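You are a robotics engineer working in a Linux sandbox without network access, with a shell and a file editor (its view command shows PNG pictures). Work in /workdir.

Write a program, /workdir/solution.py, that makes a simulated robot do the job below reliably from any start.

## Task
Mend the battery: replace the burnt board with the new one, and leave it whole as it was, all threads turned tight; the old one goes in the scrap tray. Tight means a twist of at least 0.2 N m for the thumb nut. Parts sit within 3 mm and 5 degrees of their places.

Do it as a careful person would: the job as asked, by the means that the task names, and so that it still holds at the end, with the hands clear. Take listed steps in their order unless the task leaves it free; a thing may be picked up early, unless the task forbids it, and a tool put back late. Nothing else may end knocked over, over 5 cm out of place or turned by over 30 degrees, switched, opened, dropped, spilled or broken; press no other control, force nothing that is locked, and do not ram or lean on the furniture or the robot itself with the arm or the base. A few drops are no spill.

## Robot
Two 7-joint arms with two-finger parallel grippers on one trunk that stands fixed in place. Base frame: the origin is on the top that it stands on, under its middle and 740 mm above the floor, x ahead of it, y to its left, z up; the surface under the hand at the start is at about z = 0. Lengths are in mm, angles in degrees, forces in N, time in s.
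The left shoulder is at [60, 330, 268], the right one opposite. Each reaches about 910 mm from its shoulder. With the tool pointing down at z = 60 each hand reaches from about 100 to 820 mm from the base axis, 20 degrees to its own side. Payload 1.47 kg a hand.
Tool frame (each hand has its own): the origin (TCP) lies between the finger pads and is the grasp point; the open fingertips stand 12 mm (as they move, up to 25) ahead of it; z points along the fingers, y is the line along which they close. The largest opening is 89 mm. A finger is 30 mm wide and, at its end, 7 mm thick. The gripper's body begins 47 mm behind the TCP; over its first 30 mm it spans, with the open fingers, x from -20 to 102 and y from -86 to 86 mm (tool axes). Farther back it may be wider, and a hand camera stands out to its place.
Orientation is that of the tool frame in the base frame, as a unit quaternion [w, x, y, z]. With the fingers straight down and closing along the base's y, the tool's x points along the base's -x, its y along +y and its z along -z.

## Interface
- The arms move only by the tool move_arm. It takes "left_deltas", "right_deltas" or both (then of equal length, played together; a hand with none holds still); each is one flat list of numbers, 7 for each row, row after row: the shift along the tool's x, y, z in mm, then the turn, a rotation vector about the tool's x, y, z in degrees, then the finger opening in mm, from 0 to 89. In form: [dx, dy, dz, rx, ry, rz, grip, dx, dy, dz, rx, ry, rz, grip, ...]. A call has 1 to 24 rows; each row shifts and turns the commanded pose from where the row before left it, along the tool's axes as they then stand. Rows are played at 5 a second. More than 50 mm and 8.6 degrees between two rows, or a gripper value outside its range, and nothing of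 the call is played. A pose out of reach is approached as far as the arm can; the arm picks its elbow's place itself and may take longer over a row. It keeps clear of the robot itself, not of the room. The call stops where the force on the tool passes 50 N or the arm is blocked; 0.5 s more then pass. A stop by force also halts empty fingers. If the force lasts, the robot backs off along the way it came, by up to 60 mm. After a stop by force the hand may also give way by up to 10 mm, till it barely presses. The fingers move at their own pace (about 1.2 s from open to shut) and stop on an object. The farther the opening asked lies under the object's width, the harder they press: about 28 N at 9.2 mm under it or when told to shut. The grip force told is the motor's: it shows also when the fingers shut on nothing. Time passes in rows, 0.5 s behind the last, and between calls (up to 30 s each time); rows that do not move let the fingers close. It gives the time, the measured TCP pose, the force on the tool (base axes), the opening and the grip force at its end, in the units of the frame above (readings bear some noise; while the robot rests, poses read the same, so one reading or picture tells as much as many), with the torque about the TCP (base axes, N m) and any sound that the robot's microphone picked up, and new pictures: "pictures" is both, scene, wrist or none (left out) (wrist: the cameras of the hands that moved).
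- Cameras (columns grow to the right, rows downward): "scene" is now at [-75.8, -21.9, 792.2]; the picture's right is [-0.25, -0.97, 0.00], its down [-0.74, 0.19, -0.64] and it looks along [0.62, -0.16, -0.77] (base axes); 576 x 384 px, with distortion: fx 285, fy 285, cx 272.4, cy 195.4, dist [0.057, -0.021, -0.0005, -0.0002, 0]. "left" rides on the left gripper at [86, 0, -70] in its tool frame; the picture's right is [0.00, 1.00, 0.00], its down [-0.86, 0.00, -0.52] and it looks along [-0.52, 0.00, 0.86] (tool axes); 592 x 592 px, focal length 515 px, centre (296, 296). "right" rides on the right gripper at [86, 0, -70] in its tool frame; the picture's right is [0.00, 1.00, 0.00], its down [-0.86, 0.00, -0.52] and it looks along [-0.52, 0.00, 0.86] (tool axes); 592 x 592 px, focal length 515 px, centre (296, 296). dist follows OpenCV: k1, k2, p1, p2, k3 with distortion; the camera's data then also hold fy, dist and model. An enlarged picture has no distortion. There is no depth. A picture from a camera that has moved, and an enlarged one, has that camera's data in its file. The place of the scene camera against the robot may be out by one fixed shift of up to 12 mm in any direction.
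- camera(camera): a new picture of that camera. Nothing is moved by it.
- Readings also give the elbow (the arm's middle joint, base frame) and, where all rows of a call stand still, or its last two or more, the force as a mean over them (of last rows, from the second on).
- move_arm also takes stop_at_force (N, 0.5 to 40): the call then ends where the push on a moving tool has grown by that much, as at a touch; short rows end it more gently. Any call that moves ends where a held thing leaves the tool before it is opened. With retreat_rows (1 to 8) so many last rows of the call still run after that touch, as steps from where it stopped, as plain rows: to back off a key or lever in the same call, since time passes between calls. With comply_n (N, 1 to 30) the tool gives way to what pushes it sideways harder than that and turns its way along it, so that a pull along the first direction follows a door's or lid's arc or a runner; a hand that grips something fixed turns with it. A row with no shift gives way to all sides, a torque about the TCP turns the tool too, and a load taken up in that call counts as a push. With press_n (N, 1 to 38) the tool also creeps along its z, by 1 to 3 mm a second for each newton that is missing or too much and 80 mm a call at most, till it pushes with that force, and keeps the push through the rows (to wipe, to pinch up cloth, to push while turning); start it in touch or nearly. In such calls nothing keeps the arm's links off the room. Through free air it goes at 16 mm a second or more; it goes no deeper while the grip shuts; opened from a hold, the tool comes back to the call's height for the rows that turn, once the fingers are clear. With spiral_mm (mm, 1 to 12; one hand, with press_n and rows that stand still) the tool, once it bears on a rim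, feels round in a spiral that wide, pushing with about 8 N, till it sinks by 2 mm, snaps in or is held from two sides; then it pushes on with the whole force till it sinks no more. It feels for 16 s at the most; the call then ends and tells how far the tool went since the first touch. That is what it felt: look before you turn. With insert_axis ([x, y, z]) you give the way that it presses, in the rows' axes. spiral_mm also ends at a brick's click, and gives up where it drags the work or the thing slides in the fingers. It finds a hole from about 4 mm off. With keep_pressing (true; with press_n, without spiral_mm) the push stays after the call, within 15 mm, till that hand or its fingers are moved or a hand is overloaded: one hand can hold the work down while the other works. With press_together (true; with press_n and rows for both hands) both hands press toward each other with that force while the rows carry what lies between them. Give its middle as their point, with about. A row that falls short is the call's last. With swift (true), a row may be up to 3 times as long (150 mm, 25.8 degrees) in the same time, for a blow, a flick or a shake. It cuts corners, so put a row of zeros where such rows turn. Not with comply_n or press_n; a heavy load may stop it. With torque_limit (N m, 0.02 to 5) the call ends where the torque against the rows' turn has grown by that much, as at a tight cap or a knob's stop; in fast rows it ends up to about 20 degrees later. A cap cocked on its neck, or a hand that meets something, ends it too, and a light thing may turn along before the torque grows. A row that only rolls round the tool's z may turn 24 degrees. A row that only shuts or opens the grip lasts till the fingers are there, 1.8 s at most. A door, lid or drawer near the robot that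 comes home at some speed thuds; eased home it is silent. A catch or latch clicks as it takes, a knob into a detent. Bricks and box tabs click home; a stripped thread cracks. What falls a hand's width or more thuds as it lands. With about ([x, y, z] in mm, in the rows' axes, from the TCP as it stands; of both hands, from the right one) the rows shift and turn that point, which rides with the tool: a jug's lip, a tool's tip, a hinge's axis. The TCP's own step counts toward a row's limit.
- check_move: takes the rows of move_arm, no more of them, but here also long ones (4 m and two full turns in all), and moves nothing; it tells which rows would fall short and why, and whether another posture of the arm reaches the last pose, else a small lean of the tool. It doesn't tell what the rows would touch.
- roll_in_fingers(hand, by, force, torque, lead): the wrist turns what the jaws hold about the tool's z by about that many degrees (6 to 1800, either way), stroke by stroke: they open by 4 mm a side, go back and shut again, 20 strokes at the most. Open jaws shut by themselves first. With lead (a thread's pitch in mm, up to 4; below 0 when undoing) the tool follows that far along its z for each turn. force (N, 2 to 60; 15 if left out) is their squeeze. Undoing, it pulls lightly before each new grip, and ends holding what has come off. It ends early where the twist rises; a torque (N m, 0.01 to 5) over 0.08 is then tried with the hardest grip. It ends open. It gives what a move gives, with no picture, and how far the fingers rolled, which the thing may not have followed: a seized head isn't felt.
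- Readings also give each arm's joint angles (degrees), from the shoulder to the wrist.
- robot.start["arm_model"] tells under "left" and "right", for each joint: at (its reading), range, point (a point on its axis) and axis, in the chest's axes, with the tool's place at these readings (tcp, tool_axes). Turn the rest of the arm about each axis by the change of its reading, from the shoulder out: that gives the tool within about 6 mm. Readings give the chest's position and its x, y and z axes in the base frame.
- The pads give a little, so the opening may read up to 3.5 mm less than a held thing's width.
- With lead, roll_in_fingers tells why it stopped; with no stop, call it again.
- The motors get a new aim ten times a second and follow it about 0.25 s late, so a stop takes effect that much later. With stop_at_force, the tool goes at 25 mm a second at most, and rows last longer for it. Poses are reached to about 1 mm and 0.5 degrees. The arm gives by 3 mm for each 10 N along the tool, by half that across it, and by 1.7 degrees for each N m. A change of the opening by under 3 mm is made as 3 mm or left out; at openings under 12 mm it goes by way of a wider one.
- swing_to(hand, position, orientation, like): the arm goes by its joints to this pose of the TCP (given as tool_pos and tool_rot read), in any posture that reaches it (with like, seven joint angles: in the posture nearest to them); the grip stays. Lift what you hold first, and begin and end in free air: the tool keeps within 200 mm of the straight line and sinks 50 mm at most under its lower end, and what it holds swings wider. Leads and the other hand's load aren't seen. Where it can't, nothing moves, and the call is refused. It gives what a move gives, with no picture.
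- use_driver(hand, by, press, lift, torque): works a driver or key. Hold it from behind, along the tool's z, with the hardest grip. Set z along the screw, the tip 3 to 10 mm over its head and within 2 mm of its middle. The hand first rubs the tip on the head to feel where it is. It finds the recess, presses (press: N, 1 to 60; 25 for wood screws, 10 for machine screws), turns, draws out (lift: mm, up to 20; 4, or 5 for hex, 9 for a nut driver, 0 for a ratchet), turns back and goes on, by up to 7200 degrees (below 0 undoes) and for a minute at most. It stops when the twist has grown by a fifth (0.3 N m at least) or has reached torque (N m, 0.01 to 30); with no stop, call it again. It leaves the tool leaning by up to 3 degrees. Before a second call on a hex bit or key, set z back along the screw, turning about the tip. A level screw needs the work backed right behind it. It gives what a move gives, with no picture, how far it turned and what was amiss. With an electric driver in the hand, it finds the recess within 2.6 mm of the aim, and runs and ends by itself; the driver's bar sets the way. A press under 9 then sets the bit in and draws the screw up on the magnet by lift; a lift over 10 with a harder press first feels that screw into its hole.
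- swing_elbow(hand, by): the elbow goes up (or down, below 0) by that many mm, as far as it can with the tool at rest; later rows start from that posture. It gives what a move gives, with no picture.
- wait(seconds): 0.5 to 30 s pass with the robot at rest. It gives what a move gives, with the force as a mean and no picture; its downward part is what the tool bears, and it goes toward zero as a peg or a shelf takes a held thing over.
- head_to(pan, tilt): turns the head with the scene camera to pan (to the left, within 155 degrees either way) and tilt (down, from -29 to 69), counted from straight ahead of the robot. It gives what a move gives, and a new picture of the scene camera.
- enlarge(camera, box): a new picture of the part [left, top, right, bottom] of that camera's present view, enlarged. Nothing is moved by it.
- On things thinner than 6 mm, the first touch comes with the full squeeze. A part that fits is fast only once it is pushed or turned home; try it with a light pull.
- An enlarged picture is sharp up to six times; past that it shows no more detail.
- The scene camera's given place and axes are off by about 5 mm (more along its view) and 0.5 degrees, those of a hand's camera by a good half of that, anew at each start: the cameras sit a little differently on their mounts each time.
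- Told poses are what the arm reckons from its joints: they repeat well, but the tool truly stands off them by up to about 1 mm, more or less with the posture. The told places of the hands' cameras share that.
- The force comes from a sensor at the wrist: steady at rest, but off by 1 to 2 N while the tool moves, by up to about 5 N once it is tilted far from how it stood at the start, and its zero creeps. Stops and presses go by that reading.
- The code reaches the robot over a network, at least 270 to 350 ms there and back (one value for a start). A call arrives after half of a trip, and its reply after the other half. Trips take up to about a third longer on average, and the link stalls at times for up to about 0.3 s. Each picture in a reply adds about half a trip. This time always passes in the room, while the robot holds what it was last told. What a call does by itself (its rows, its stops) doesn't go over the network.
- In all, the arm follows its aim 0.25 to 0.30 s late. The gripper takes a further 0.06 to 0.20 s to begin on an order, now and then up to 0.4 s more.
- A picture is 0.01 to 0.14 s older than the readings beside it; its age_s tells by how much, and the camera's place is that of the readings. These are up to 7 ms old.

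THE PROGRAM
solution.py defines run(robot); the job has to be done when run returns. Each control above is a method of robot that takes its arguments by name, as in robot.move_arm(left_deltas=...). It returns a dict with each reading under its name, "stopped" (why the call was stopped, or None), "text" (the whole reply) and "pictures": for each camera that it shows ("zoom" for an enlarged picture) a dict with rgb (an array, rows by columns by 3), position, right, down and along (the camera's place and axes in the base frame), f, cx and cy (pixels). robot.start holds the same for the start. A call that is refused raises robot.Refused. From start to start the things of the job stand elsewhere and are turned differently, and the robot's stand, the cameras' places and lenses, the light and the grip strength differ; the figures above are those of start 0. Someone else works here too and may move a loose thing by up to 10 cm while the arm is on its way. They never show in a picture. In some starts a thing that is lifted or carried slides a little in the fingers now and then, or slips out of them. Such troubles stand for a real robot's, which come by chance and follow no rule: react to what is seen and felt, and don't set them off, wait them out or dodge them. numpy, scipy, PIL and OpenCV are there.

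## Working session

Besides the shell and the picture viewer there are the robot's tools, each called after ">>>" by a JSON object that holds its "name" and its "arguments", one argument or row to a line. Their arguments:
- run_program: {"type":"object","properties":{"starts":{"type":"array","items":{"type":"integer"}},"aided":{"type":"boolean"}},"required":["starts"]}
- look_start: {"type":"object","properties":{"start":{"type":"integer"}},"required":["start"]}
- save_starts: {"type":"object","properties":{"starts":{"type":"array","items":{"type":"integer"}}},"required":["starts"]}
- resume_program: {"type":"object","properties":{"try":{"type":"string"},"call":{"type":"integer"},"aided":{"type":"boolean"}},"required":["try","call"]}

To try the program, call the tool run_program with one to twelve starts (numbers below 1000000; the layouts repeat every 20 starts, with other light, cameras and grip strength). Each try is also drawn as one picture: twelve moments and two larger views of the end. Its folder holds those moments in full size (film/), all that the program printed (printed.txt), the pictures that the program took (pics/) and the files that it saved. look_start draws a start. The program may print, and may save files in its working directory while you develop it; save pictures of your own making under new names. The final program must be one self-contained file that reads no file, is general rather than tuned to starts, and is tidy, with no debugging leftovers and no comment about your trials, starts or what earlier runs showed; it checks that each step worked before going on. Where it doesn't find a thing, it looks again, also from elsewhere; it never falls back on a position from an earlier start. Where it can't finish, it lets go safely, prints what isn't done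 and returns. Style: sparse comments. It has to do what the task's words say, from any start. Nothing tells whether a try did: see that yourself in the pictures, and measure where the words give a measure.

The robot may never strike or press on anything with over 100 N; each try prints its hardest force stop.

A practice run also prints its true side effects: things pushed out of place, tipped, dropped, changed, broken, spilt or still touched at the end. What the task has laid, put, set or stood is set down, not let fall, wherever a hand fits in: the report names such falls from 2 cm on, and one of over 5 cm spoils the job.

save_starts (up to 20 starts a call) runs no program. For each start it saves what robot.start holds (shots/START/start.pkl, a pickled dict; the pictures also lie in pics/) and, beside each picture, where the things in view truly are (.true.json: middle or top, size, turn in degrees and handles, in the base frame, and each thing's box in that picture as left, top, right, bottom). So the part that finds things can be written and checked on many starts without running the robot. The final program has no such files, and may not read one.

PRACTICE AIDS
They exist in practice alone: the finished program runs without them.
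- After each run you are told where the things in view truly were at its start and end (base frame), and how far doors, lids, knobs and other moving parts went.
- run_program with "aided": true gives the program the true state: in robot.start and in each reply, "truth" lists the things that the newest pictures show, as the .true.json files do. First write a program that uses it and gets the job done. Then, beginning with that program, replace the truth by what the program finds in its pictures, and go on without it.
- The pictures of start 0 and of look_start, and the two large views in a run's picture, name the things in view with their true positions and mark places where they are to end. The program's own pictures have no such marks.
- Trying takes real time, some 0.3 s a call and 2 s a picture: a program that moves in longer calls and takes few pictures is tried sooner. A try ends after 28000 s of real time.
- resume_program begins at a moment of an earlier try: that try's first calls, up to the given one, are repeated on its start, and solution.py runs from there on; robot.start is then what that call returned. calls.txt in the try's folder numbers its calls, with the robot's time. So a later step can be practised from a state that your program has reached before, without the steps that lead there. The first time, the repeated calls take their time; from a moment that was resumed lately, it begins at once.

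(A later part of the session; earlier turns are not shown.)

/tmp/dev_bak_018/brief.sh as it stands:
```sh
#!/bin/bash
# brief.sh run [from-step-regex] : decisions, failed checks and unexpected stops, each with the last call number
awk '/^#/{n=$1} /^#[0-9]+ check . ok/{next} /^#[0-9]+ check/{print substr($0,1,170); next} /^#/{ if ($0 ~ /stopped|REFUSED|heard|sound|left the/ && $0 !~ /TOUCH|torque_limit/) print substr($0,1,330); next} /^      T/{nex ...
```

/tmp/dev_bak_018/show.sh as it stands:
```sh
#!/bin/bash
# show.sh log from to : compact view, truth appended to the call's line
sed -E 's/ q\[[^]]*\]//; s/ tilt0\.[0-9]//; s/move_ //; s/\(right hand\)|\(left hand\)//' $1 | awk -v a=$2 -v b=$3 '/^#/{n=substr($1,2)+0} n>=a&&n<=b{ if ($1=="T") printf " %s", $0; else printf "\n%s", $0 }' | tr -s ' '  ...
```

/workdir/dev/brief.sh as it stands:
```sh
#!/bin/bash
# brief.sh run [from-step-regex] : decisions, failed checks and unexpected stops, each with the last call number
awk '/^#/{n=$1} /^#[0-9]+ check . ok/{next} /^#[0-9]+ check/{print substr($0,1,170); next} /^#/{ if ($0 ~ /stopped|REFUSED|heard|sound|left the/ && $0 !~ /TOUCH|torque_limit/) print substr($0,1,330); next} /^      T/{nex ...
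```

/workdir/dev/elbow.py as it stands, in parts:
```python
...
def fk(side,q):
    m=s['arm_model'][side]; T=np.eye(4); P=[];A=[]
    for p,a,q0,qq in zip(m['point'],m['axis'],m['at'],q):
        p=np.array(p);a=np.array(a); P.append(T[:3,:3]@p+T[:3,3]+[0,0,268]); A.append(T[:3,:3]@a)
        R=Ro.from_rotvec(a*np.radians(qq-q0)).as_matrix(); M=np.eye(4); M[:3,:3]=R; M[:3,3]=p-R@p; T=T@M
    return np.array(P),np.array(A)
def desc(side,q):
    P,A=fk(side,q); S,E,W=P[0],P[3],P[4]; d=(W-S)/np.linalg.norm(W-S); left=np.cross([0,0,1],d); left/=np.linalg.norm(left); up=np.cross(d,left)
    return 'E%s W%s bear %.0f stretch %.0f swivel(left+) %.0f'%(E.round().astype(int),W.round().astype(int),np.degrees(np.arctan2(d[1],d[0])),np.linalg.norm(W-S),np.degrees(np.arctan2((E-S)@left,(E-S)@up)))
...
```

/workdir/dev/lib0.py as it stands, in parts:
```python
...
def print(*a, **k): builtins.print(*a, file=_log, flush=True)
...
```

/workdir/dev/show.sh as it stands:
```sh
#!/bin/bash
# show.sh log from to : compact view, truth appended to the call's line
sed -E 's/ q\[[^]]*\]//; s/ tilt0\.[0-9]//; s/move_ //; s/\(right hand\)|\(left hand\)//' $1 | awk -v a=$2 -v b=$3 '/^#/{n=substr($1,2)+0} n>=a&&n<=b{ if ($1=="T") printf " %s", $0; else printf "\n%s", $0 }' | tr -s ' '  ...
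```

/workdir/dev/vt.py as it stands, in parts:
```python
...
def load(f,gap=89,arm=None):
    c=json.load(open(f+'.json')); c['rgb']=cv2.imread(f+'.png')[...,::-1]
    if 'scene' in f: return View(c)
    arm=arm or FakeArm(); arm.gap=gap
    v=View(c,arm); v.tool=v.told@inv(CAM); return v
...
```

```bash
cd /workdir; cat dev/g_job.py dev/spy.py dev/build.sh
```

```text
# ---------------------------------------------------------------- the job

NUT_GRIP_Z = HATCH_TOP + 2.5 + TIP
NUT_WIDTH, NUT_OPEN, NUT_SHUT = NUT_GRIPS[0].width, NUT_GRIPS[0].opening, 13.0
THREAD_START = 78.0  # height of a nut that has sunk onto its stud
PITCH = 1.0
TIGHT = 0.22
TRAY_ROOM = (69, 44)
ELBOW_ROOM = 250.0  # an arm that stands nearer to the bench's frame is only folded up


class Job(Handler):
    def __init__(self, robot):
        super().__init__(robot)
        self.seat = flat(BAY_X, 0, BOARD_SEAT, 0)
        self.lid = flat(BAY_X, 0, PACK_TOP, 0)
        self.rolls = {}

    def steps(self):
        bench = self.bench
        nuts = list(zip(bench.nuts, STUDS_X))
        return [
            ("find the things", self.survey),
            ("measure the pack", self.measure_pack),
            *[("take off a thumb nut", partial(self.remove_nut, *nut)) for nut in nuts],
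            ("take off the hatch", partial(self.carry, bench.hatch)),
            ("put the burnt board in the scrap tray", partial(self.carry, bench.old, self.scrap_goals())),
            ("fit the new board", partial(self.carry, bench.new, [Goal(0, bench.pack, self.seat)])),
            ("fit the hatch", partial(self.carry, bench.hatch, [Goal(0, bench.pack, self.lid)])),
            *[("screw a thumb nut on tight", partial(self.fit_nut, *nut)) for nut in nuts],
            ("check the closed pack", self.inspect),
        ]

    def scrap_goals(self):
        goals = []
        for x, y, yaw in itertools.product((0, -15, 15), (0, -10, 10), range(0, 360, 10)):
            place = flat(x, y, TRAY_FLOOR, yaw)
            spare = (TRAY_ROOM - abs(apply(place, self.bench.old.hull)[:, :2])).min()
            if spare >= 0:
                goals.append(Goal((18 - spare) / 10, self.bench.tray, place))
        return goals

    def survey(self):
        bench, start = self.bench, self.robot.start["pictures"]
        views = [View(start[arm.side], arm) for arm in self.arms] + [View(start["scene"]), self.overview((380, 0))]
        for arm in self.arms:
            arm.follow([at_height(arm.aim, max(arm.aim[2, 3], 370))])
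        sought = [bench.leaflet, bench.tray, bench.new]
        for arm, least in zip([None] + self.arms, (0.65, 0.6, 0.4)):
            if arm:
                views += self.look_round(arm) + [self.overview((380, 150 * arm.sign))]
            if bench.pack.pose is not None or self.spot(bench.pack, views, least):
                bench.map(views)
                sought = [thing for thing in sought if not self.spot(thing, views, least)]
            if not sought:
                break
        else:
            raise Missing(bench.pack if bench.pack.pose is None else sought[0])
        self.workers = [arm for arm in self.arms if bench.to_back(arm.shoulder) > ELBOW_ROOM] or self.arms
        log("   back", bench.back, [arm.side for arm in self.workers])  # dbg
        self.lay_out_pack()

    def lay_out_pack(self):
        bench = self.bench
        bench.hatch.pose, bench.old.pose = bench.pack.pose @ self.lid, bench.pack.pose @ self.seat
        for nut, x in zip(bench.nuts, STUDS_X):
            nut.pose = bench.pack.pose @ flat(x, 0, HATCH_TOP, 0)

    def measure_pack(self):
        arms = sorted(self.workers, key=lambda arm: -sum(self.stud_strain(arm, x) for x in STUDS_X))
        fitters = [arm for arm in arms if self.calibrate(arm)]
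        if not fitters:
            raise Trouble("the pack can't be measured")
        for thing in self.bench.things:
            thing.fitters = fitters

    def calibrate(self, arm):
        """Find the pack's pose and the hand camera's true mounting from views all round."""
        pack, views = self.bench.pack, []
        self.use(arm)
        arm.opening = WIDE
        side = np.sign(arm.present_roll() or 1)
        for x, z, roll in ((10, 240, 110), (-50, 180, 105), (110, 180, 35), (-30, 180, -35), (90, 180, -105),
                           (30, 220, -70), (30, 220, 0), (30, 220, 70)):
            if len(views) < 5 and self.travel(arm, arm.posed(apply(pack.pose, (x, 0, z)), roll * side)):
                views.append(arm.look())
        if len(views) < 4:
            return False
        T, _ = search(CLOSED_PACK, views[:1], pack.pose[:2, 3], 60, 0.0, 2.5)
        T, _ = fit(CLOSED_PACK, views[:1], T, (8, 8, 4, 1, 1, 3), (16, 10, 6))
        T, agree = fit(CLOSED_PACK, views, flat(*T[:2, 3], 0, yaw_of(T)), (8, 8, 0.3, 0.05, 0.05, 3),
                       (30, 20, 12, 7, 4, 3), (4, 4, 4, 0.7, 0.7, 0.7))
        log("   calibrated", arm.side, show(T), "%.2f" % agree, arm.mount[:3, 3], turn_of(arm.mount))  # dbg
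        if agree < 0.6:
            arm.mount = np.eye(4)
            return False
        self.adopt_pack(arm, T)
        self.lay_out_pack()
        self.bench.map(views)
        return True

    # ---- thumb nuts

    def over_stud(self, arm, x, z, roll):
        return arm.posed(apply(self.bench.pack.pose, (x, 0, z)), roll)

    def stud_strain(self, arm, x):
        return min(20, self.bench.strain(arm, self.over_stud(arm, x, NUT_GRIP_Z, 0)))

    def choose_stroke(self, nut, x):
        """Go above a stud with the arm that suits it, and choose the widest stroke that its wrist can make."""
        for arm in sorted(nut.fitters, key=lambda arm: self.stud_strain(arm, x) + CHANGE_COST * (arm is not self.active)):
            self.use(arm)
            arm.opening = AJAR
            for low, rows in ((-120, 10), (-150, 10), (-90, 10), (-95, 8), (-145, 6), (0, 6), (-70, 6)):
                rolls = low + ROLL_STEP * np.arange(rows + 1)
                stroke = [self.over_stud(arm, x, NUT_GRIP_Z, roll) for roll in rolls[::-1]]
                if (min(self.bench.room(apply(T, hand(AJAR))) for T in stroke) > 15
                        and self.travel(arm, raised(stroke[0], HOVER), stroke)):
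                    nut.fitters, self.rolls[x] = [arm], rolls
                    return arm, rolls
        raise Trouble("there is no room to turn a thumb nut")

    def unscrew(self, nut, x):
        arm, rolls = self.choose_stroke(nut, x)
        self.check_pack(arm.look(), PACK._replace(rims=PACK.rims + shifted(NUT.rims, (x, 0, HATCH_TOP))))
        arm.opening = NUT_OPEN
        arm.follow([self.over_stud(arm, x, NUT_GRIP_Z + 22, rolls[-1])])
        if arm.feel(raised(arm.aim, -22), 4, 8):
            raise Missing(nut)
        lead, zero, z = PITCH * np.ptp(rolls) / 360, arm.force[2], NUT_GRIP_Z
        for stroke in range(int(14 * PITCH / lead)):
            poses = [self.over_stud(arm, x, z, roll) for roll in rolls]
            back = poses[:1] + poses if stroke else []
            openings = [arm.opening] + [NUT_OPEN] * len(poses) if stroke else []
            openings += [NUT_SHUT if stroke > 1 else 0.0] * (len(poses) + 1)
            stopped = arm.play(back + poses[::-1] + [raised(poses[0], 2.6)], openings)
            if stopped or abs(arm.gap - NUT_WIDTH) > 2.5:
                arm.fingers(NUT_OPEN)
                raise Missing(nut)
            z = min(z + lead, NUT_GRIP_Z + 6.5)
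            if arm.force[2] - zero > -2.5 and not arm.feel(raised(arm.aim, 8), 2, 5):
                arm.held, arm.grip = nut, NUT_GRIPS[0]
                nut.pose = arm.tool @ inv(arm.grip.pose)
                return
        raise Trouble("a thumb nut doesn't come off")

    def remove_nut(self, nut, x):
        for _ in range(4):
            try:
                self.unscrew(nut, x)
                break
            except Missing:
                self.find(nut)
                if not self.on_stud(nut, x):
                    break
        else:
            raise Trouble("a thumb nut can't be turned")
        self.carry(nut)

    def on_stud(self, nut, x):
        return not nut.fallen and norm((apply(inv(self.bench.pack.pose), nut.pose[:3, 3]) - x * X)[:2]) < 4

    def fit_nut(self, nut, x):
        goals = [Goal(0, self.bench.pack, flat(x, 0, THREAD_START, yaw)) for yaw in range(0, 360, 30)]
        self.carry(nut, goals, partial(self.screw_on, x))

    def start_thread(self, arm, x):
        """Set the held nut on its stud and turn it until the thread holds it."""
        nut, pack, rolls = arm.held, self.bench.pack, self.rolls[x]
        yaw = yaw_of(self.over_stud(arm, x, NUT_GRIP_Z, rolls[0])) - yaw_of(arm.grip.pose) - yaw_of(pack.pose)
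        goal = self.bring_over(arm, [Goal(0, pack, flat(x, 0, THREAD_START, yaw))])
        if goal is None:
            return False
        for count, shift in enumerate(NUDGES[:1] + NUDGES):
            place = goal.pose @ pose(apply(flat(0, 0, 0, yaw_of(arm.grip.pose)), shift))
            arm.follow([raised(place @ arm.grip.pose, 9)])
            if count < 2 or count % 3 == 0:
                self.check_grip(arm, arm.look())
            arm.settle(raised(place @ arm.grip.pose, 7))
            zero = arm.force[2]
            arm.feel(raised(arm.aim, -9), 1.0)
            log("   nut", shift, "height %.2f" % nut.pose[2, 3])  # dbg
            if nut.pose[2, 3] < (THREAD_START + STUD_TOP) / 2 and self.first_turn(arm, x, zero):
                return True
        arm.follow([raised(arm.aim, 50)])
        return False

    def first_turn(self, arm, x, zero):
        """One stroke from the start of the thread, undone again unless a light pull shows that it holds."""
        place = raised(arm.aim, -0.8) @ inv(arm.grip.pose)
        turns, first = np.arange(0, np.ptp(self.rolls[x]), 8.2), arm.present_roll()
        helix = [place @ flat(0, 0, -PITCH * turn / 360, -turn) @ arm.grip.pose for turn in turns]
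        if not arm.play(helix, torque_limit=0.15):
            arm.play([raised(helix[-1], 3.4)] * 3)
            holds = arm.force[2] - zero < -2.5
            arm.play(helix[-1:])
            if holds:
                return True
        arm.play(helix[:np.searchsorted(turns, arm.present_roll() - first) + 1][::-1])
        return False

    def screw_on(self, x, arm, goals):
        nut, rolls = arm.held, self.rolls[x]
        if not self.start_thread(arm, x):
            return False
        arm.held = None
        arm.fingers(NUT_OPEN)
        lead, z = PITCH * np.ptp(rolls) / 360, NUT_GRIP_Z + 4.5
        arm.follow([self.over_stud(arm, x, z, rolls[-1])])
        for stroke in range(int(10 * PITCH / lead)):
            poses = [self.over_stud(arm, x, z, roll) for roll in rolls]
            arm.play(poses[::-1] + poses[:1], [NUT_OPEN] * len(poses) + [NUT_SHUT])
            if abs(arm.gap - NUT_WIDTH) > 2.5:
                arm.fingers(NUT_OPEN)
                arm.follow([raised(arm.aim, HOVER)])
                raise Missing(nut)
            if arm.play(poses[1:], torque_limit=0.15):
                break
            z = max(z - lead, NUT_GRIP_Z)
        log("   strokes", stroke + 2, "turns", (stroke + 2) * lead)  # dbg
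        self.tighten(arm, x)
        arm.follow([raised(arm.aim, 45)])
        nut.pose = self.bench.pack.pose @ flat(x, 0, HATCH_TOP, 0)
        if not self.seated(nut, arm.look()):
            raise Trouble("a thumb nut is tight but doesn't sit on the hatch")
        return True

    def tighten(self, arm, x):
        """Turn on in small steps with the hardest grip until the wrist feels the twist that is asked."""
        rolls = self.rolls[x]
        for attempt in range(6):
            arm.fingers(NUT_OPEN)
            first = np.clip(arm.present_roll() - 20, rolls[0], rolls[-1] - 60)
            arm.follow([self.over_stud(arm, x, NUT_GRIP_Z, first)])
            zero, twists = arm.twist, []
            arm.fingers(0.0)
            for roll in first + np.arange(4, 60, 4):
                arm.play([self.over_stud(arm, x, NUT_GRIP_Z, roll)])
                twists.append(arm.twist - zero)
            arm.fingers(NUT_OPEN)
            log("   twists", np.array(twists))  # dbg
            if max(twists) >= TIGHT + 0.02 * max(0, 2 - attempt):
                return
        raise Trouble("a thumb nut doesn't get tight")

    def seated(self, nut, view):
        T, agree = fit(NUT, [view], nut.pose, (0.2, 0.2, 4, 0.2, 0.2, 0.01), (16, 10, 6, 3))
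        log("   seated", (inv(nut.pose) @ T)[:3, 3], "%.2f" % agree)  # dbg
        return agree > 0.4 and apart(nut.pose, T)[0] < 2.5

    def inspect(self):
        arm, pack = self.active, self.bench.pack
        arm.opening = WIDE
        if self.travel(arm, arm.posed(apply(pack.pose, (BAY_X, 0, 240)), np.clip(arm.present_roll(), -110, 110))):
            _, agree = fit(CLOSED_PACK, [arm.look()], pack.pose, LEVEL)
            log("   closed", "%.2f" % agree)  # dbg
            if agree < 0.5:
                raise Trouble("the pack doesn't look whole")

    def withdraw(self):
        """Set down whatever is held and take the hands clear."""
        for arm in self.arms:
            with contextlib.suppress(Trouble, self.robot.Refused):
                if arm.held and not self.put(arm, self.bench.spots(arm.held)) and arm.held:
                    arm.feel(at_height(arm.aim, 20), 3)
                    self.let_go(arm)
            with contextlib.suppress(Trouble, self.robot.Refused):
                if not arm.held:
                    arm.fingers(max(arm.gap + 7, arm.opening) if arm.gap < 80 else WIDE)
                    arm.follow([at_height(arm.aim, max(arm.aim[2, 3], 250))])


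def run(robot):
    robot = Spy(robot)  # dbg
    job = Job(robot)
    steps = job.steps()
    for done, (name, step) in enumerate(steps):
        log("==", name)  # dbg
        try:
            step()
        except (Trouble, robot.Refused) as trouble:
            log(traceback.format_exc())  # dbg
            print(f"Stopped: {trouble}. Not done: " + "; ".join(name for name, _ in steps[done:]) + ".")
            break
    else:
        print("The new board is in, the pack is closed with both nuts tight, and the burnt board is in the tray.")
    job.withdraw()


_log = open("log.txt", "w")
np.set_printoptions(precision=2, suppress=True, linewidth=250)
def log(*a): _log.write(" ".join(str(x) for x in a) + "\n"); _log.flush()
import traceback
def show(T): return "(%.1f %.1f %.1f|%.1f %.1f)" % (*T[:3, 3], yaw_of(T), tilt_of(T))
class Spy:
    def __init__(s, robot):
        s._r = robot; s.start = robot.start; s.Refused = robot.Refused; s.n = 0; s.truth = robot.start.get("truth", []); s.last = None
    def __getattr__(s, name):
        def call(**k):
            s.n += 1
            try: r = getattr(s._r, name)(**k)
            except s.Refused as e: log("#%d %s REFUSED %s" % (s.n, name, str(e)[:200])); raise
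            s.truth = r.get("truth", s.truth)
            side = "left" if ("left_deltas" in k or k.get("hand") == "left" or k.get("camera") == "left") else "right"
            opts = {a: b for a, b in k.items() if "deltas" not in a and a != "hand"}
            extra = " / ".join(l for l in r["text"].split("\n") if not l.startswith(("left_", "right_", "chest", "head pan", "clock", "left joints", "right joints", "stops so far")))
            extra = extra.replace("; the commanded pose now lies on the row's line, as far along as the tool got", "").replace("the force on the tool changed by as much as was asked", "TOUCH")
            t = ""
            if side + "_tool_pos" in r and name != "camera":
                w, x, y, z = r[side + "_tool_rot"]; R = Rotation.from_quat([x, y, z, w]).as_matrix()
                d = k.get(side + "_deltas", [])
                t = "t%.0f n%d g%s p%s yaw%.1f tilt%.1f q%s F%s Mz%.2f gap%.1f/%.0f" % (r["clock"], len(d) // 7, d[-1] if d else "", r[side + "_tool_pos"], np.degrees(np.arctan2(R[1, 0], R[0, 0])), tilt_of(R), [int(v) for v in r[side + "_joint angles"]], r[side + "_force"], r[side + "_moment"][2], r[side + "_finger_gap"], r[side + "_grip_force"])
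            if name == "check_move": log("#%d check %s %s" % (s.n, side[0].upper(), "ok" if "fall short" not in r["text"] else extra[:330])); return r
            log("#%d %s %s %s %s %s" % (s.n, name[:5], side[0].upper(), opts or "", t.replace(", ", ","), extra[:260]))
            cur = {str((x["name"][:7], x["centre"], x["yaw"], x["tilt"])).replace(" ", "").replace(".0", "").replace("'", "") for x in s.truth if "centre" in x}
            if s.last is not None and cur - s.last: log("      T", *sorted(cur - s.last))
            s.last = cur if s.last is None else cur | {c for c in s.last if c[:8] not in {d[:8] for d in cur}}
            return r
        return call
#!/bin/bash
# build.sh dev [extra.py] | final
cd /workdir
if [ "$1" = final ]; then cat dev/a_geom.py dev/b_arm.py dev/c_view.py dev/d_shapes.py dev/e_bench.py dev/f_handle.py dev/g_job.py | grep -v '# dbg$' > solution.py
else cat dev/a_geom.py dev/spy.py dev/b_arm.py dev/c_view.py dev/d_shapes.py dev/e_bench.py dev/f_handle.py dev/g_job.py $2 > solution.py; fi
python3 -m py_compile solution.py && wc -l solution.py
```

```bash
cd /workdir; dev/brief.sh 021_start102 "take off a" | head -80; echo ------; dev/brief.sh 021_start106 | head -60
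```

```text
#37 == take off a thumb nut
#40 pack (258.5 -40.7 -0.0|-90.1 0.1) 0.79
#57 in hand thumb nut [-0.44 -0.21 -0.44] [-0.23 0.58 0. ] 0.79 1 (379.0 80.4 70.3|0.1 0.5)
#62 put thumb nut [0. 0. 0.] height 0.56
#66 seen thumb nut 0.90 (380.0 79.7 0.1|0.0 0.0) 0
#66 == take off a thumb nut
#69 pack (258.1 -40.9 0.1|-89.9 0.1) 0.89
#84 move_ R t242 n12 g13.0 p[264.9,-100.6,114.4] yaw153.3 tilt1.4 q[84,-25,-37,156,-21,46,-87] F[0.4,-4.1,1.1] Mz0.00 gap25.2/23 stopped in row 3 (right hand): the force on the tool passed its limit at 50 N (the readings are from after the stop); the commanded pose is now the measured one
#85 step()
#85 self.carry(nut)
#85 elif (setter or self.put)(arm, targets):
#85 ~~~~~~~~~~~~~~~~~~~~^^^^^^^^^^^^^^
#85 thing, goal = arm.held, self.bring_over(arm, goals)
#85 ~~~~~~~~~~~~~~~^^^^^^^^^^^^
#85 if self.travel(arm, backed(T, HOVER), [T]):
#85 ~~~~~~~~~~~^^^^^^^^^^^^^^^^^^^^^^^^^^^^
#85 arm.follow(stations)
#85 raise Trouble(f"the {self.side} arm was stopped ({stopped})")
#85 <run_path>.Trouble: the right arm was stopped (stopped in row 3 (right hand): the force on the tool passed its limit at 50 N (the readings are from after the stop); the commanded pose is now the measu
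#89 move_ R t247 n12 g13.0 p[263.8,-98.7,114.4] yaw150.9 tilt2.8 q[84,-23,-37,155,-19,48,-87] F[-0.7,-4.8,2.8] Mz-0.01 gap25.5/23 stopped in row 4 (right hand): the force on the tool passed its limit at 51 N (the readings are from after the stop); the commanded pose is now the measured one
------
 == find the things
#3 spot pack 0.94 (565.7 46.0 0.0|-178.2 0.0)
#3 spot leaflet 0.92 (612.0 -216.0 0.0|-157.5 0.0)
#3 spot scrap tray 0.97 (260.0 104.0 0.0|38.2 0.0)
#3 spot new board 0.80 (831.7 112.7 0.0|108.2 0.0)
#3 back 453.7598291476955 ['left']
#3 == measure the pack
#5 move_ R t13 n13 g89.0 p[560.6,-123.0,387.7] yaw178.6 tilt0.4 q[-4,17,35,71,-9,93,-149] F[0.0,0.0,-0.1] Mz0.01 gap88.8/0 the right forearm leant on something, up to 45 N / stopped in row 3 (right hand): the arm was blocked (forearm on something outside); the commanded pose is now the measured one
#6 step()
#6 fitters = [arm for arm in arms if self.calibrate(arm)]
#6 ~~~~~~~~~~~~~~^^^^^
#6 self.use(arm)
#6 if self.travel(idle, idle.posed(p, np.clip(idle.present_roll(), -140, 140))):
#6 ~~~~~~~~~~~^^^^^^^^^^^^^^^^^^^^^^^^^^^^^^^^^^^^^^^^^^^^^^^^^^^^^^^^^^^^^^
#6 arm.follow(stations)
#6 raise Trouble(f"the {self.side} arm was stopped ({stopped})")
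#6 <run_path>.Trouble: the right arm was stopped (stopped in row 3 (right hand): the arm was blocked (forearm on something outside); the commanded pose is now the measured one)
```

```bash
cd /workdir; dev/show.sh runs/021_start102/log.txt 66 95 330; echo; echo -----; cat runs/021_start106/log.txt | head -40 | cut -c1-400; ls runs/021_start106 runs/021_start106/pics
```

```text
#66 R {'pictures': 'wrist'} t163 n1 g60.0 p[380.0,79.6,97.9] yaw-0.5 F[0.2,-0.1,-0.2] Mz-0.01 gap59.5/0 
 sight thumb nut 0 (379.6 79.9 0.0|0.0 0.0) (380.0 79.7 0.1|0.0 0.0) 0.90 1.00
 sight thumb nut 0 (379.6 79.9 0.0|0.0 0.0) (380.6 79.6 1.2|-0.0 0.3) 0.94 1.00
 sight thumb nut 1 (379.6 79.9 0.0|0.0 0.0) (380.0 79.7 0.1|-0.0 0.0) 0.50 1.00
 sight thumb nut 1 (379.6 79.9 0.0|0.0 0.0) (382.1 79.6 8.8|0.0 8.8) 0.86 1.00
 sight thumb nut 2 (383.6 84.9 0.0|-73.5 0.0) (379.4 84.1 -0.0|-70.2 0.0) 0.20 0.74
 sight thumb nut 2 (383.6 84.9 0.0|-73.5 0.0) (380.3 83.3 1.0|-60.8 3.1) 0.22 0.73
 seen thumb nut 0.90 (380.0 79.7 0.1|0.0 0.0) 0
== take off a thumb nut
#67 check R ok
#68 R t167 n15 g60.0 p[258.4,-140.2,167.9] yaw-75.5 F[0.4,0.1,-0.1] Mz-0.01 gap59.5/0 
#69 R {'pictures': 'wrist'} t168 n1 g60.0 p[258.6,-140.0,168.0] yaw-75.3 F[0.5,0.2,-0.1] Mz-0.01 gap59.5/0 
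 pack (258.1 -40.9 0.1|-89.9 0.1) 0.89
#70 R t170 n3 g36.0 p[257.9,-140.6,120.9] yaw-75.3 F[0.5,0.1,0.0] Mz-0.02 gap35.6/0 
#71 R {'stop_at_force': 8} t172 n6 g36.0 p[258.1,-140.4,98.1] yaw-75.3 F[0.7,0.3,0.0] Mz0.00 gap35.6/0 
#72 R t176 n12 g0.0 p[259.0,-140.6,99.1] yaw164.1 F[5.0,1.5,-4.9] Mz-0.04 gap25.2/23 T (scooter,[259,-40,44],-90,0) (service,[259,-70,79],-90,0) (thumbn,[259,-140,80],149,0)
#73 R t183 n24 g0.0 p[259.0,-140.6,99.9] yaw164.1 F[5.2,2.5,-5.9] Mz0.01 gap25.2/23 T (thumbn,[259,-140,81],28,0)
#74 R t190 n24 g13.0 p[258.9,-140.5,100.4] yaw164.1 F[5.3,2.7,-6.1] Mz0.03 gap25.2/23 T (thumbn,[259,-140,81],-92,0)
#75 R t197 n24 g13.0 p[258.5,-140.4,100.9] yaw164.1 F[2.1,2.2,-5.1] Mz-0.04 gap25.2/23 T (thumbn,[259,-140,82],148,0)
#76 R t204 n24 g13.0 p[258.7,-140.3,101.6] yaw164.3 F[4.6,1.9,-5.4] Mz-0.03 gap25.2/23 T (thumbn,[259,-140,83],28,0)
#77 R t211 n24 g13.0 p[258.6,-140.4,102.6] yaw163.8 F[2.5,2.4,-5.1] Mz-0.03 gap25.2/22 T (thumbn,[259,-140,83],-93,0)
#78 R t218 n24 g13.0 p[258.8,-140.5,103.1] yaw163.8 F[2.7,2.6,-4.7] Mz-0.03 gap25.2/22 T (thumbn,[259,-140,84],147,0)
#79 R t224 n24 g13.0 p[258.8,-140.3,104.6] yaw163.9 F[1.9,0.8,-2.5] Mz0.02 gap25.2/23 T (thumbn,[259,-140,85],27,0)
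#80 R t231 n24 g13.0 p[258.8,-140.3,104.3] yaw163.9 F[2.4,2.7,-5.1] Mz-0.04 gap25.2/23 T (thumbn,[259,-140,85],-93,0)
#81 R t238 n24 g13.0 p[258.8,-140.5,107.1] yaw163.6 F[1.1,-0.2,-0.2] Mz-0.01 gap25.2/23 T (thumbn,[259,-140,87],146,1)
#82 R {'stop_at_force': 5} t239 n4 g13.0 p[258.2,-141.0,115.1] yaw163.4 F[0.4,0.1,-0.4] Mz-0.01 gap25.2/24 T (thumbn,[259,-141,95],146,1)
#83 check R ok
#84 R t242 n12 g13.0 p[264.9,-100.6,114.4] yaw153.3 tilt1.4 F[0.4,-4.1,1.1] Mz0.00 gap25.2/23 stopped in row 3 : the force on the tool passed its limit at 50 N (the readings are from after the stop); the commanded pose is now the measured one T (scooter,[259,-39,44],-90,0) (service,[260,-68,79],-90,0) (thumbn,[265,-101,94],136,1
#85 R t243 n2 g13.0 p[258.4,-140.3,115.0] yaw163.7 F[0.7,-0.5,0.1] Mz-0.01 gap25.2/23 T (service,[260,-69,79],-90,0) (thumbn,[259,-140,95],146,0)
Traceback (most recent call last):
 File "solution.py", line 1527, in run
 step()
 ~~~~^^
 File "solution.py", line 1405, in remove_nut
 self.carry(nut)
 ~~~~~~~~~~^^^^^
 File "solution.py", line 1237, in carry
 elif (setter or self.put)(arm, targets):
 ~~~~~~~~~~~~~~~~~~~~^^^^^^^^^^^^^^
 File "solution.py", line 1192, in put
 thing, goal = arm.held, self.bring_over(arm, goals)
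 ~~~~~~~~~~~~~~~^^^^^^^^^^^^
 File "solution.py", line 1170, in bring_over
 if self.travel(arm, backed(T, HOVER), [T]):
 ~~~~~~~~~~~^^^^^^^^^^^^^^^^^^^^^^^^^^^^
 File "solution.py", line 898, in travel
 arm.follow(stations)
 ~~~~~~~~~~^^^^^^^^^^
 File "solution.py", line 279, in follow
 raise Trouble(f"the {self.side} arm was stopped ({stopped})")
<run_path>.Trouble: the right arm was stopped (stopped in row 3 : the force on the tool passed its limit at 50 N (the readings are from after the stop); the commanded pose is now the measured one)

#86 L t244 n1 g89.0 p[250.8,168.5,578.5] yaw65.2 F[-0.1,0.0,0.1] Mz-0.01 gap88.9/0 T (thumbn,[258,-140,95],146,0)
#87 L t245 n1 g89.0 p[250.8,168.5,578.5] yaw65.2 F[0.1,-0.1,0.3] Mz-0.01 gap88.9/0 
#88 check R ok
#89 R t247 n12 g13.0 p[263.8,-98.7,114.4] yaw150.9 tilt2.8 F[-0.7,-4.8,2.8] Mz-0.01 gap25.5/23 stopped in row 4 : the force on the tool passed its limit at 51 N (the readings are from after the stop); the commanded pose is now the measured one T (service,[260,-68,78],-89,0) (thumbn,[265,-100,94],133,8)
#90 R t248 n2 g13.0 p[258.0,-140.8,114.7] yaw163.8 F[0.4,0.2,0.1] Mz-0.01 gap25.5/23 T (service,[260,-69,79],-90,0) (thumbn,[260,-141,95],146,8)

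-----
== find the things
#1 head_ R {'pan': 0.0, 'tilt': 58.9283419391537} t2 n0 g p[583.9,-120.8,334.5] yaw180.0 tilt0.0 q[-4,20,34,76,-11,86,-151] F[0.0,0.1,-0.1] Mz0.00 gap88.8/0 
#2 move_ L  t3 n3 g89.0 p[407.7,218.6,369.9] yaw180.0 tilt0.1 q[82,-35,-44,113,-24,92,-138] F[0.1,-0.3,-0.2] Mz0.00 gap88.8/0 
#3 move_ R  t5 n2 g89.0 p[583.8,-121.1,370.7] yaw179.9 tilt0.2 q[-2,22,34,67,-12,93,-150] F[-0.1,-0.4,0.0] Mz0.00 gap88.8/0 
   spot pack 0.94 (565.7 46.0 0.0|-178.2 0.0)
   spot leaflet 0.92 (612.0 -216.0 0.0|-157.5 0.0)
   spot scrap tray 0.97 (260.0 104.0 0.0|38.2 0.0)
   spot new board 0.80 (831.7 112.7 0.0|108.2 0.0)
   back 453.7598291476955 ['left']
== measure the pack
#4 check R ok
#5 move_ R  t13 n13 g89.0 p[560.6,-123.0,387.7] yaw178.6 tilt0.4 q[-4,17,35,71,-9,93,-149] F[0.0,0.0,-0.1] Mz0.01 gap88.8/0 the right forearm leant on something, up to 45 N / stopped in row 3 (right hand): the arm was blocked (forearm on something outside); the commanded pose is now the measured one
#6 move_ R  t15 n1 g89.0 p[584.1,-121.2,369.8] yaw-180.0 tilt0.2 q[-2,22,34,67,-12,93,-150] F[-0.2,-0.3,-0.1] Mz-0.01 gap88.8/0 
Traceback (most recent call last):
  File "solution.py", line 1527, in run
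    step()
    ~~~~^^
  File "solution.py", line 1317, in measure_pack
    fitters = [arm for arm in arms if self.calibrate(arm)]
                                      ~~~~~~~~~~~~~~^^^^^
  File "solution.py", line 1326, in calibrate
    self.use(arm)
    ~~~~~~~~^^^^^
  File "solution.py", line 913, in use
    if self.travel(idle, idle.posed(p, np.clip(idle.present_roll(), -140, 140))):
       ~~~~~~~~~~~^^^^^^^^^^^^^^^^^^^^^^^^^^^^^^^^^^^^^^^^^^^^^^^^^^^^^^^^^^^^^^
  File "solution.py", line 898, in travel
    arm.follow(stations)
    ~~~~~~~~~~^^^^^^^^^^
  File "solution.py", line 279, in follow
    raise Trouble(f"the {self.side} arm was stopped ({stopped})")
<run_path>.Trouble: the right arm was stopped (stopped in row 3 (right hand): the arm was blocked (forearm on something outside); the commanded pose is now the measured one)

#7 move_ L  t16 n1 g89.0 p[407.8,218.8,369.7] yaw180.0 tilt0.0 q[82,-35,-44,113,-24,92,-138] F[0.1,0.0,-0.1] Mz0.00 gap88.8/0 
#8 move_ L  t17 n1 g89.0 p[407.8,218.8,369.7] yaw180.0 tilt0.0 q[82,-35,-44,113,-24,92,-138] F[-0.2,-0.1,-0.2] Mz0.00 gap88.8/0 
#9 move_ R  t18 n1 g89.0 p[583.9,-121.2,370.1] yaw180.0 tilt0.1 q[-2,22,34,67,-12,93,-150] F[0.0,-0.2,0.2] Mz0.00 gap88.8/0 
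#10 move_ R  t19 n1 g89.0 p[583.9,-121.2,370.1] yaw180.0 tilt0.1 q[-2,22,34,67,-12,93,-150] F[-0.1,0.0,0.1] Mz0.00 gap88.8/0 
runs/021_start106:
calls.txt
film
film.png
log.txt
pics
printed.txt
solution.py

runs/021_start106/pics:
000_left.json
000_left.png
000_right.json
000_right.png
000_scene.json
000_scene.png
001_scene.json
001_scene.png
```

```bash
cd /workdir; ls runs | grep -E "start(6|26|46|66|86|106)$"; for r in $(ls -d runs/*_start6 runs/*_start106); do echo $r; grep -m6 -E "^#[0-9]+ (move|head)" $r/log.txt | cut -c1-220; done; cat dev/elbow.py; cat runs/021_start106/calls.txt | head -12 | cut -c1-300
```

```text
017_start6
021_start106
runs/017_start6
#1 head_ R {'pan': 0.0, 'tilt': 58.9283419391537} t2 n0 g p[370.3,-129.0,329.4] yaw179.9 tilt0.1 q[24,-21,6,121,2,79,-149] F[0.0,0.0,0.0] Mz0.00 gap88.7/0 
#2 move_ L  t4 n3 g89.0 p[459.7,297.5,369.6] yaw180.0 tilt0.1 q[73,-28,-51,107,-21,90,-155] F[0.2,0.0,-0.2] Mz0.00 gap88.7/0 
#3 move_ R  t5 n3 g89.0 p[370.1,-129.3,370.3] yaw179.9 tilt0.2 q[24,-20,6,114,2,86,-149] F[0.3,0.2,-0.1] Mz0.00 gap88.7/0 
#5 move_ L  t15 n7 g89.0 p[459.9,297.3,369.3] yaw-139.8 tilt0.2 q[64,-23,-46,108,-17,88,-119] F[0.0,0.2,-0.1] Mz-0.01 gap88.7/0 
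#6 move_ L {'pictures': 'wrist'} t16 n1 g89.0 p[459.9,297.4,369.4] yaw-139.8 tilt0.2 q[64,-23,-46,108,-17,88,-119] F[0.1,0.0,0.0] Mz0.00 gap88.7/0 
#8 move_ L  t20 n13 g89.0 p[460.0,297.5,369.6] yaw-49.7 tilt0.1 q[47,-18,-34,108,-10,86,-35] F[0.1,0.0,-0.1] Mz0.00 gap88.7/0 
runs/021_start106
#1 head_ R {'pan': 0.0, 'tilt': 58.9283419391537} t2 n0 g p[583.9,-120.8,334.5] yaw180.0 tilt0.0 q[-4,20,34,76,-11,86,-151] F[0.0,0.1,-0.1] Mz0.00 gap88.8/0 
#2 move_ L  t3 n3 g89.0 p[407.7,218.6,369.9] yaw180.0 tilt0.1 q[82,-35,-44,113,-24,92,-138] F[0.1,-0.3,-0.2] Mz0.00 gap88.8/0 
#3 move_ R  t5 n2 g89.0 p[583.8,-121.1,370.7] yaw179.9 tilt0.2 q[-2,22,34,67,-12,93,-150] F[-0.1,-0.4,0.0] Mz0.00 gap88.8/0 
#5 move_ R  t13 n13 g89.0 p[560.6,-123.0,387.7] yaw178.6 tilt0.4 q[-4,17,35,71,-9,93,-149] F[0.0,0.0,-0.1] Mz0.01 gap88.8/0 the right forearm leant on something, up to 45 N / stopped in row 3 (right hand): the arm was bl
#6 move_ R  t15 n1 g89.0 p[584.1,-121.2,369.8] yaw-180.0 tilt0.2 q[-2,22,34,67,-12,93,-150] F[-0.2,-0.3,-0.1] Mz-0.01 gap88.8/0 
#7 move_ L  t16 n1 g89.0 p[407.8,218.8,369.7] yaw180.0 tilt0.0 q[82,-35,-44,113,-24,92,-138] F[0.1,0.0,-0.1] Mz0.00 gap88.8/0 
import pickle,re,sys,glob,numpy as np
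from scipy.spatial.transform import Rotation as Ro
s=pickle.load(open('/workdir/shots/0/start.pkl','rb'))
def fk(side,q):
    m=s['arm_model'][side]; T=np.eye(4); P=[];A=[]
    for p,a,q0,qq in zip(m['point'],m['axis'],m['at'],q):
        p=np.array(p);a=np.array(a); P.append(T[:3,:3]@p+T[:3,3]+[0,0,268]); A.append(T[:3,:3]@a)
        R=Ro.from_rotvec(a*np.radians(qq-q0)).as_matrix(); M=np.eye(4); M[:3,:3]=R; M[:3,3]=p-R@p; T=T@M
    return np.array(P),np.array(A)
def desc(side,q):
    P,A=fk(side,q); S,E,W=P[0],P[3],P[4]; d=(W-S)/np.linalg.norm(W-S); left=np.cross([0,0,1],d); left/=np.linalg.norm(left); up=np.cross(d,left)
    return 'E%s W%s bear %.0f stretch %.0f swivel(left+) %.0f'%(E.round().astype(int),W.round().astype(int),np.degrees(np.arctan2(d[1],d[0])),np.linalg.norm(W-S),np.degrees(np.arctan2((E-S)@left,(E-S)@up)))
if __name__=='__main__':
    if sys.argv[1]=='starts':
        for i in map(int,sys.argv[2:]):
            t=pickle.load(open(f'/workdir/shots/{i}/start.pkl','rb'))
            for side in ('left','right'): print(i,side,desc(side,t[side+'_joint angles']))
    else:
        last={}
        for l in open(glob.glob('/workdir/runs/%s*/log.txt'%sys.argv[1])[0]):
            m=re.match(r'#(\d+) move_ (.).* p\[(.*?)\].* q\[(.*?)\]',l)
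            if m:
                side='left' if m[2]=='L' else 'right'; p=np.array(eval(m[3]))
                if side not in last or np.linalg.norm(p-last[side])>90: print(m[1],m[2],p.round(),m[4],desc(side,eval(m[4]))); last[side]=p
1 1.7 s head_to
2 3.4 s move_arm
3 4.6 s move_arm
4 11.3 s check_move
5 13.4 s move_arm
6 14.6 s move_arm
7 15.6 s move_arm
8 16.7 s move_arm
9 17.7 s move_arm
10 18.7 s move_arm
```

View /workdir/runs/021_start106/film.png

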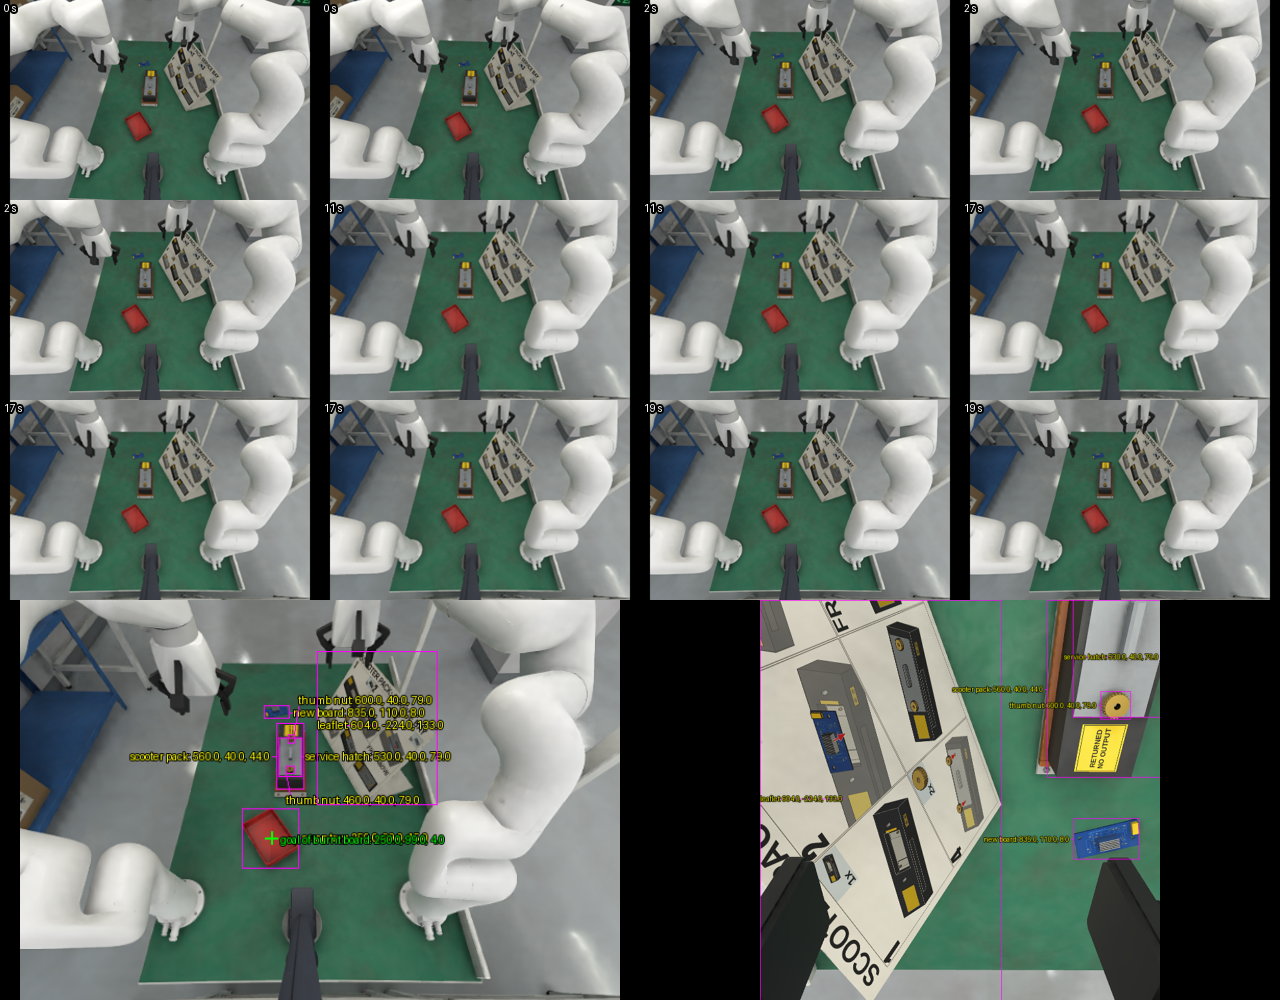

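```bash
cd /workdir/dev; python3 -c "
from elbow import *
for q in ([-4,20,34,76,-11,86,-151],[-2,22,34,67,-12,93,-150],[-4,17,35,71,-9,93,-149],[24,-21,6,121,2,79,-149]):
    print(desc('right',q)); print(fk('right',q)[0].round())
"; python3 elbow.py starts 0 5 6 9 10 16; grep -n "left_elbow\|right_elbow" -r /workdir/start0/*.txt 2>/dev/null | head -3; python3 -c "
import pickle
s=pickle.load(open('/workdir/shots/6/start.pkl','rb')); print(s['text']); print(s['arm_model']['right'])"
```

```text
E[ 203 -311  528] W[ 513 -156  588] bear 21 stretch 581 swivel(left+) -13
[[  60. -330.  268.]
 [  60. -330.  268.]
 [ 160. -337.  543.]
 [ 203. -311.  528.]
 [ 513. -156.  588.]
 [ 513. -156.  588.]
 [ 581. -119.  493.]]
E[ 211 -306  523] W[ 512 -157  625] bear 21 stretch 602 swivel(left+) -15
[[  60. -330.  268.]
 [  60. -330.  268.]
 [ 170. -334.  540.]
 [ 211. -306.  523.]
 [ 512. -157.  625.]
 [ 512. -157.  625.]
 [ 581. -119.  530.]]
E[ 189 -309  536] W[ 488 -158  641] bear 22 stretch 593 swivel(left+) -12
[[  60. -330.  268.]
 [  60. -330.  268.]
 [ 145. -336.  548.]
 [ 189. -309.  536.]
 [ 488. -158.  641.]
 [ 488. -158.  641.]
 [ 556. -119.  546.]]
E[   6 -348  560] W[ 311 -174  576] bear 32 stretch 427 swivel(left+) 3
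[[  60. -330.  268.]
 [  60. -330.  268.]
 [ -36. -373.  542.]
 [   6. -348.  560.]
 [ 311. -174.  576.]
 [ 311. -174.  576.]
 [ 379. -136.  481.]]
0 left E[ 52 338 565] W[324 123 622] bear -38 stretch 488 swivel(left+) 0
0 right E[  14 -462  531] W[ 284 -244  585] bear 21 stretch 397 swivel(left+) -25
5 left E[ 88 304 563] W[387 127 518] bear -32 stretch 459 swivel(left+) -2
5 right E[  29 -438  544] W[ 296 -220  615] bear 25 stretch 434 swivel(left+) -21
6 left E[ 65 459 536] W[392 331 537] bear 0 stretch 428 swivel(left+) 32
6 right E[   4 -349  560] W[ 305 -168  576] bear 34 stretch 426 swivel(left+) 4
9 left E[ 38 358 564] W[318 147 586] bear -35 stretch 448 swivel(left+) 2
9 right E[  53 -496  515] W[ 334 -298  589] bear 7 stretch 423 swivel(left+) -42
10 left E[  9 397 554] W[298 198 569] bear -29 stretch 406 swivel(left+) 8
10 right E[  86 -434  546] W[ 369 -227  531] bear 18 stretch 419 swivel(left+) -26
16 left E[ 26 362 562] W[311 163 607] bear -34 stretch 454 swivel(left+) 2
16 right E[   3 -482  518] W[ 267 -273  618] bear 16 stretch 411 swivel(left+) -32
clock: 0.0
left_tool_pos: [460.2, 297.2, 290.9]
left_tool_rot: [0.0, 0.0, 1.0, 0.0]
left_force: [0.0, 0.0, 0.0]
left_moment: [0.0, 0.01, 0.0]
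left_finger_gap: 88.7
left_grip_force: 0.0
left_joint angles: [72.7, -30.2, -55.3, 120.9, -25.0, 78.6, -153.4]
left_elbow: [65.2, 458.9, 536.0]
right_tool_pos: [370.2, -129.0, 329.4]
right_tool_rot: [0.0, 0.001, 1.0, -0.001]
right_force: [0.0, -0.1, 0.1]
right_moment: [0.01, 0.0, 0.0]
right_finger_gap: 88.7
right_grip_force: 0.0
right_joint angles: [24.5, -21.4, 6.9, 121.3, 2.5, 80.0, -149.4]
right_elbow: [3.9, -347.9, 559.9]
chest position: [-0.1, -0.0, 268.1]
chest axes: [[1.0, -0.0002, 0.0], [0.0002, 1.0, 0.0], [0.0, 0.0, 1.0]]
head pan, tilt: [11.4, 55.9]
{'at': [24.53, -21.39, 6.91, 121.32, 2.48, 79.96, -149.37], 'range': [[-175.0, 175.0], [-116.0, 118.0], [-175.0, 175.0], [-3.0, 181.0], [-175.0, 175.0], [-95.0, 178.0], [-175.0, 175.0]], 'point': [[60.0, -330.0, 0.0], [60.0, -330.0, 0.0], [-37.2, -374.4, 272.9], [4.3, -348.5, 291.9], [304.7, -167.4, 308.2], [304.7, -167.4, 308.2], [370.2, -128.9, 211.2]], 'axis': [[0.0, 0.0, 1.0], [-0.4151, 0.9098, 0.0], [-0.3318, -0.1514, 0.9311], [-0.5141, 0.8566, -0.0439], [0.8482, 0.5, -0.1748], [-0.508, 0.8613, -0.0013], [0.0003, -0.0013, -1.0]], 'slides': [False, False, False, False, False, False, False], 'tcp': [370.3, -129.1, 61.4], 'tool_axes': [[-1.0, 0.0017, -0.0003], [0.0017, 1.0, -0.0013], [0.0003, -0.0013, -1.0]]}
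```

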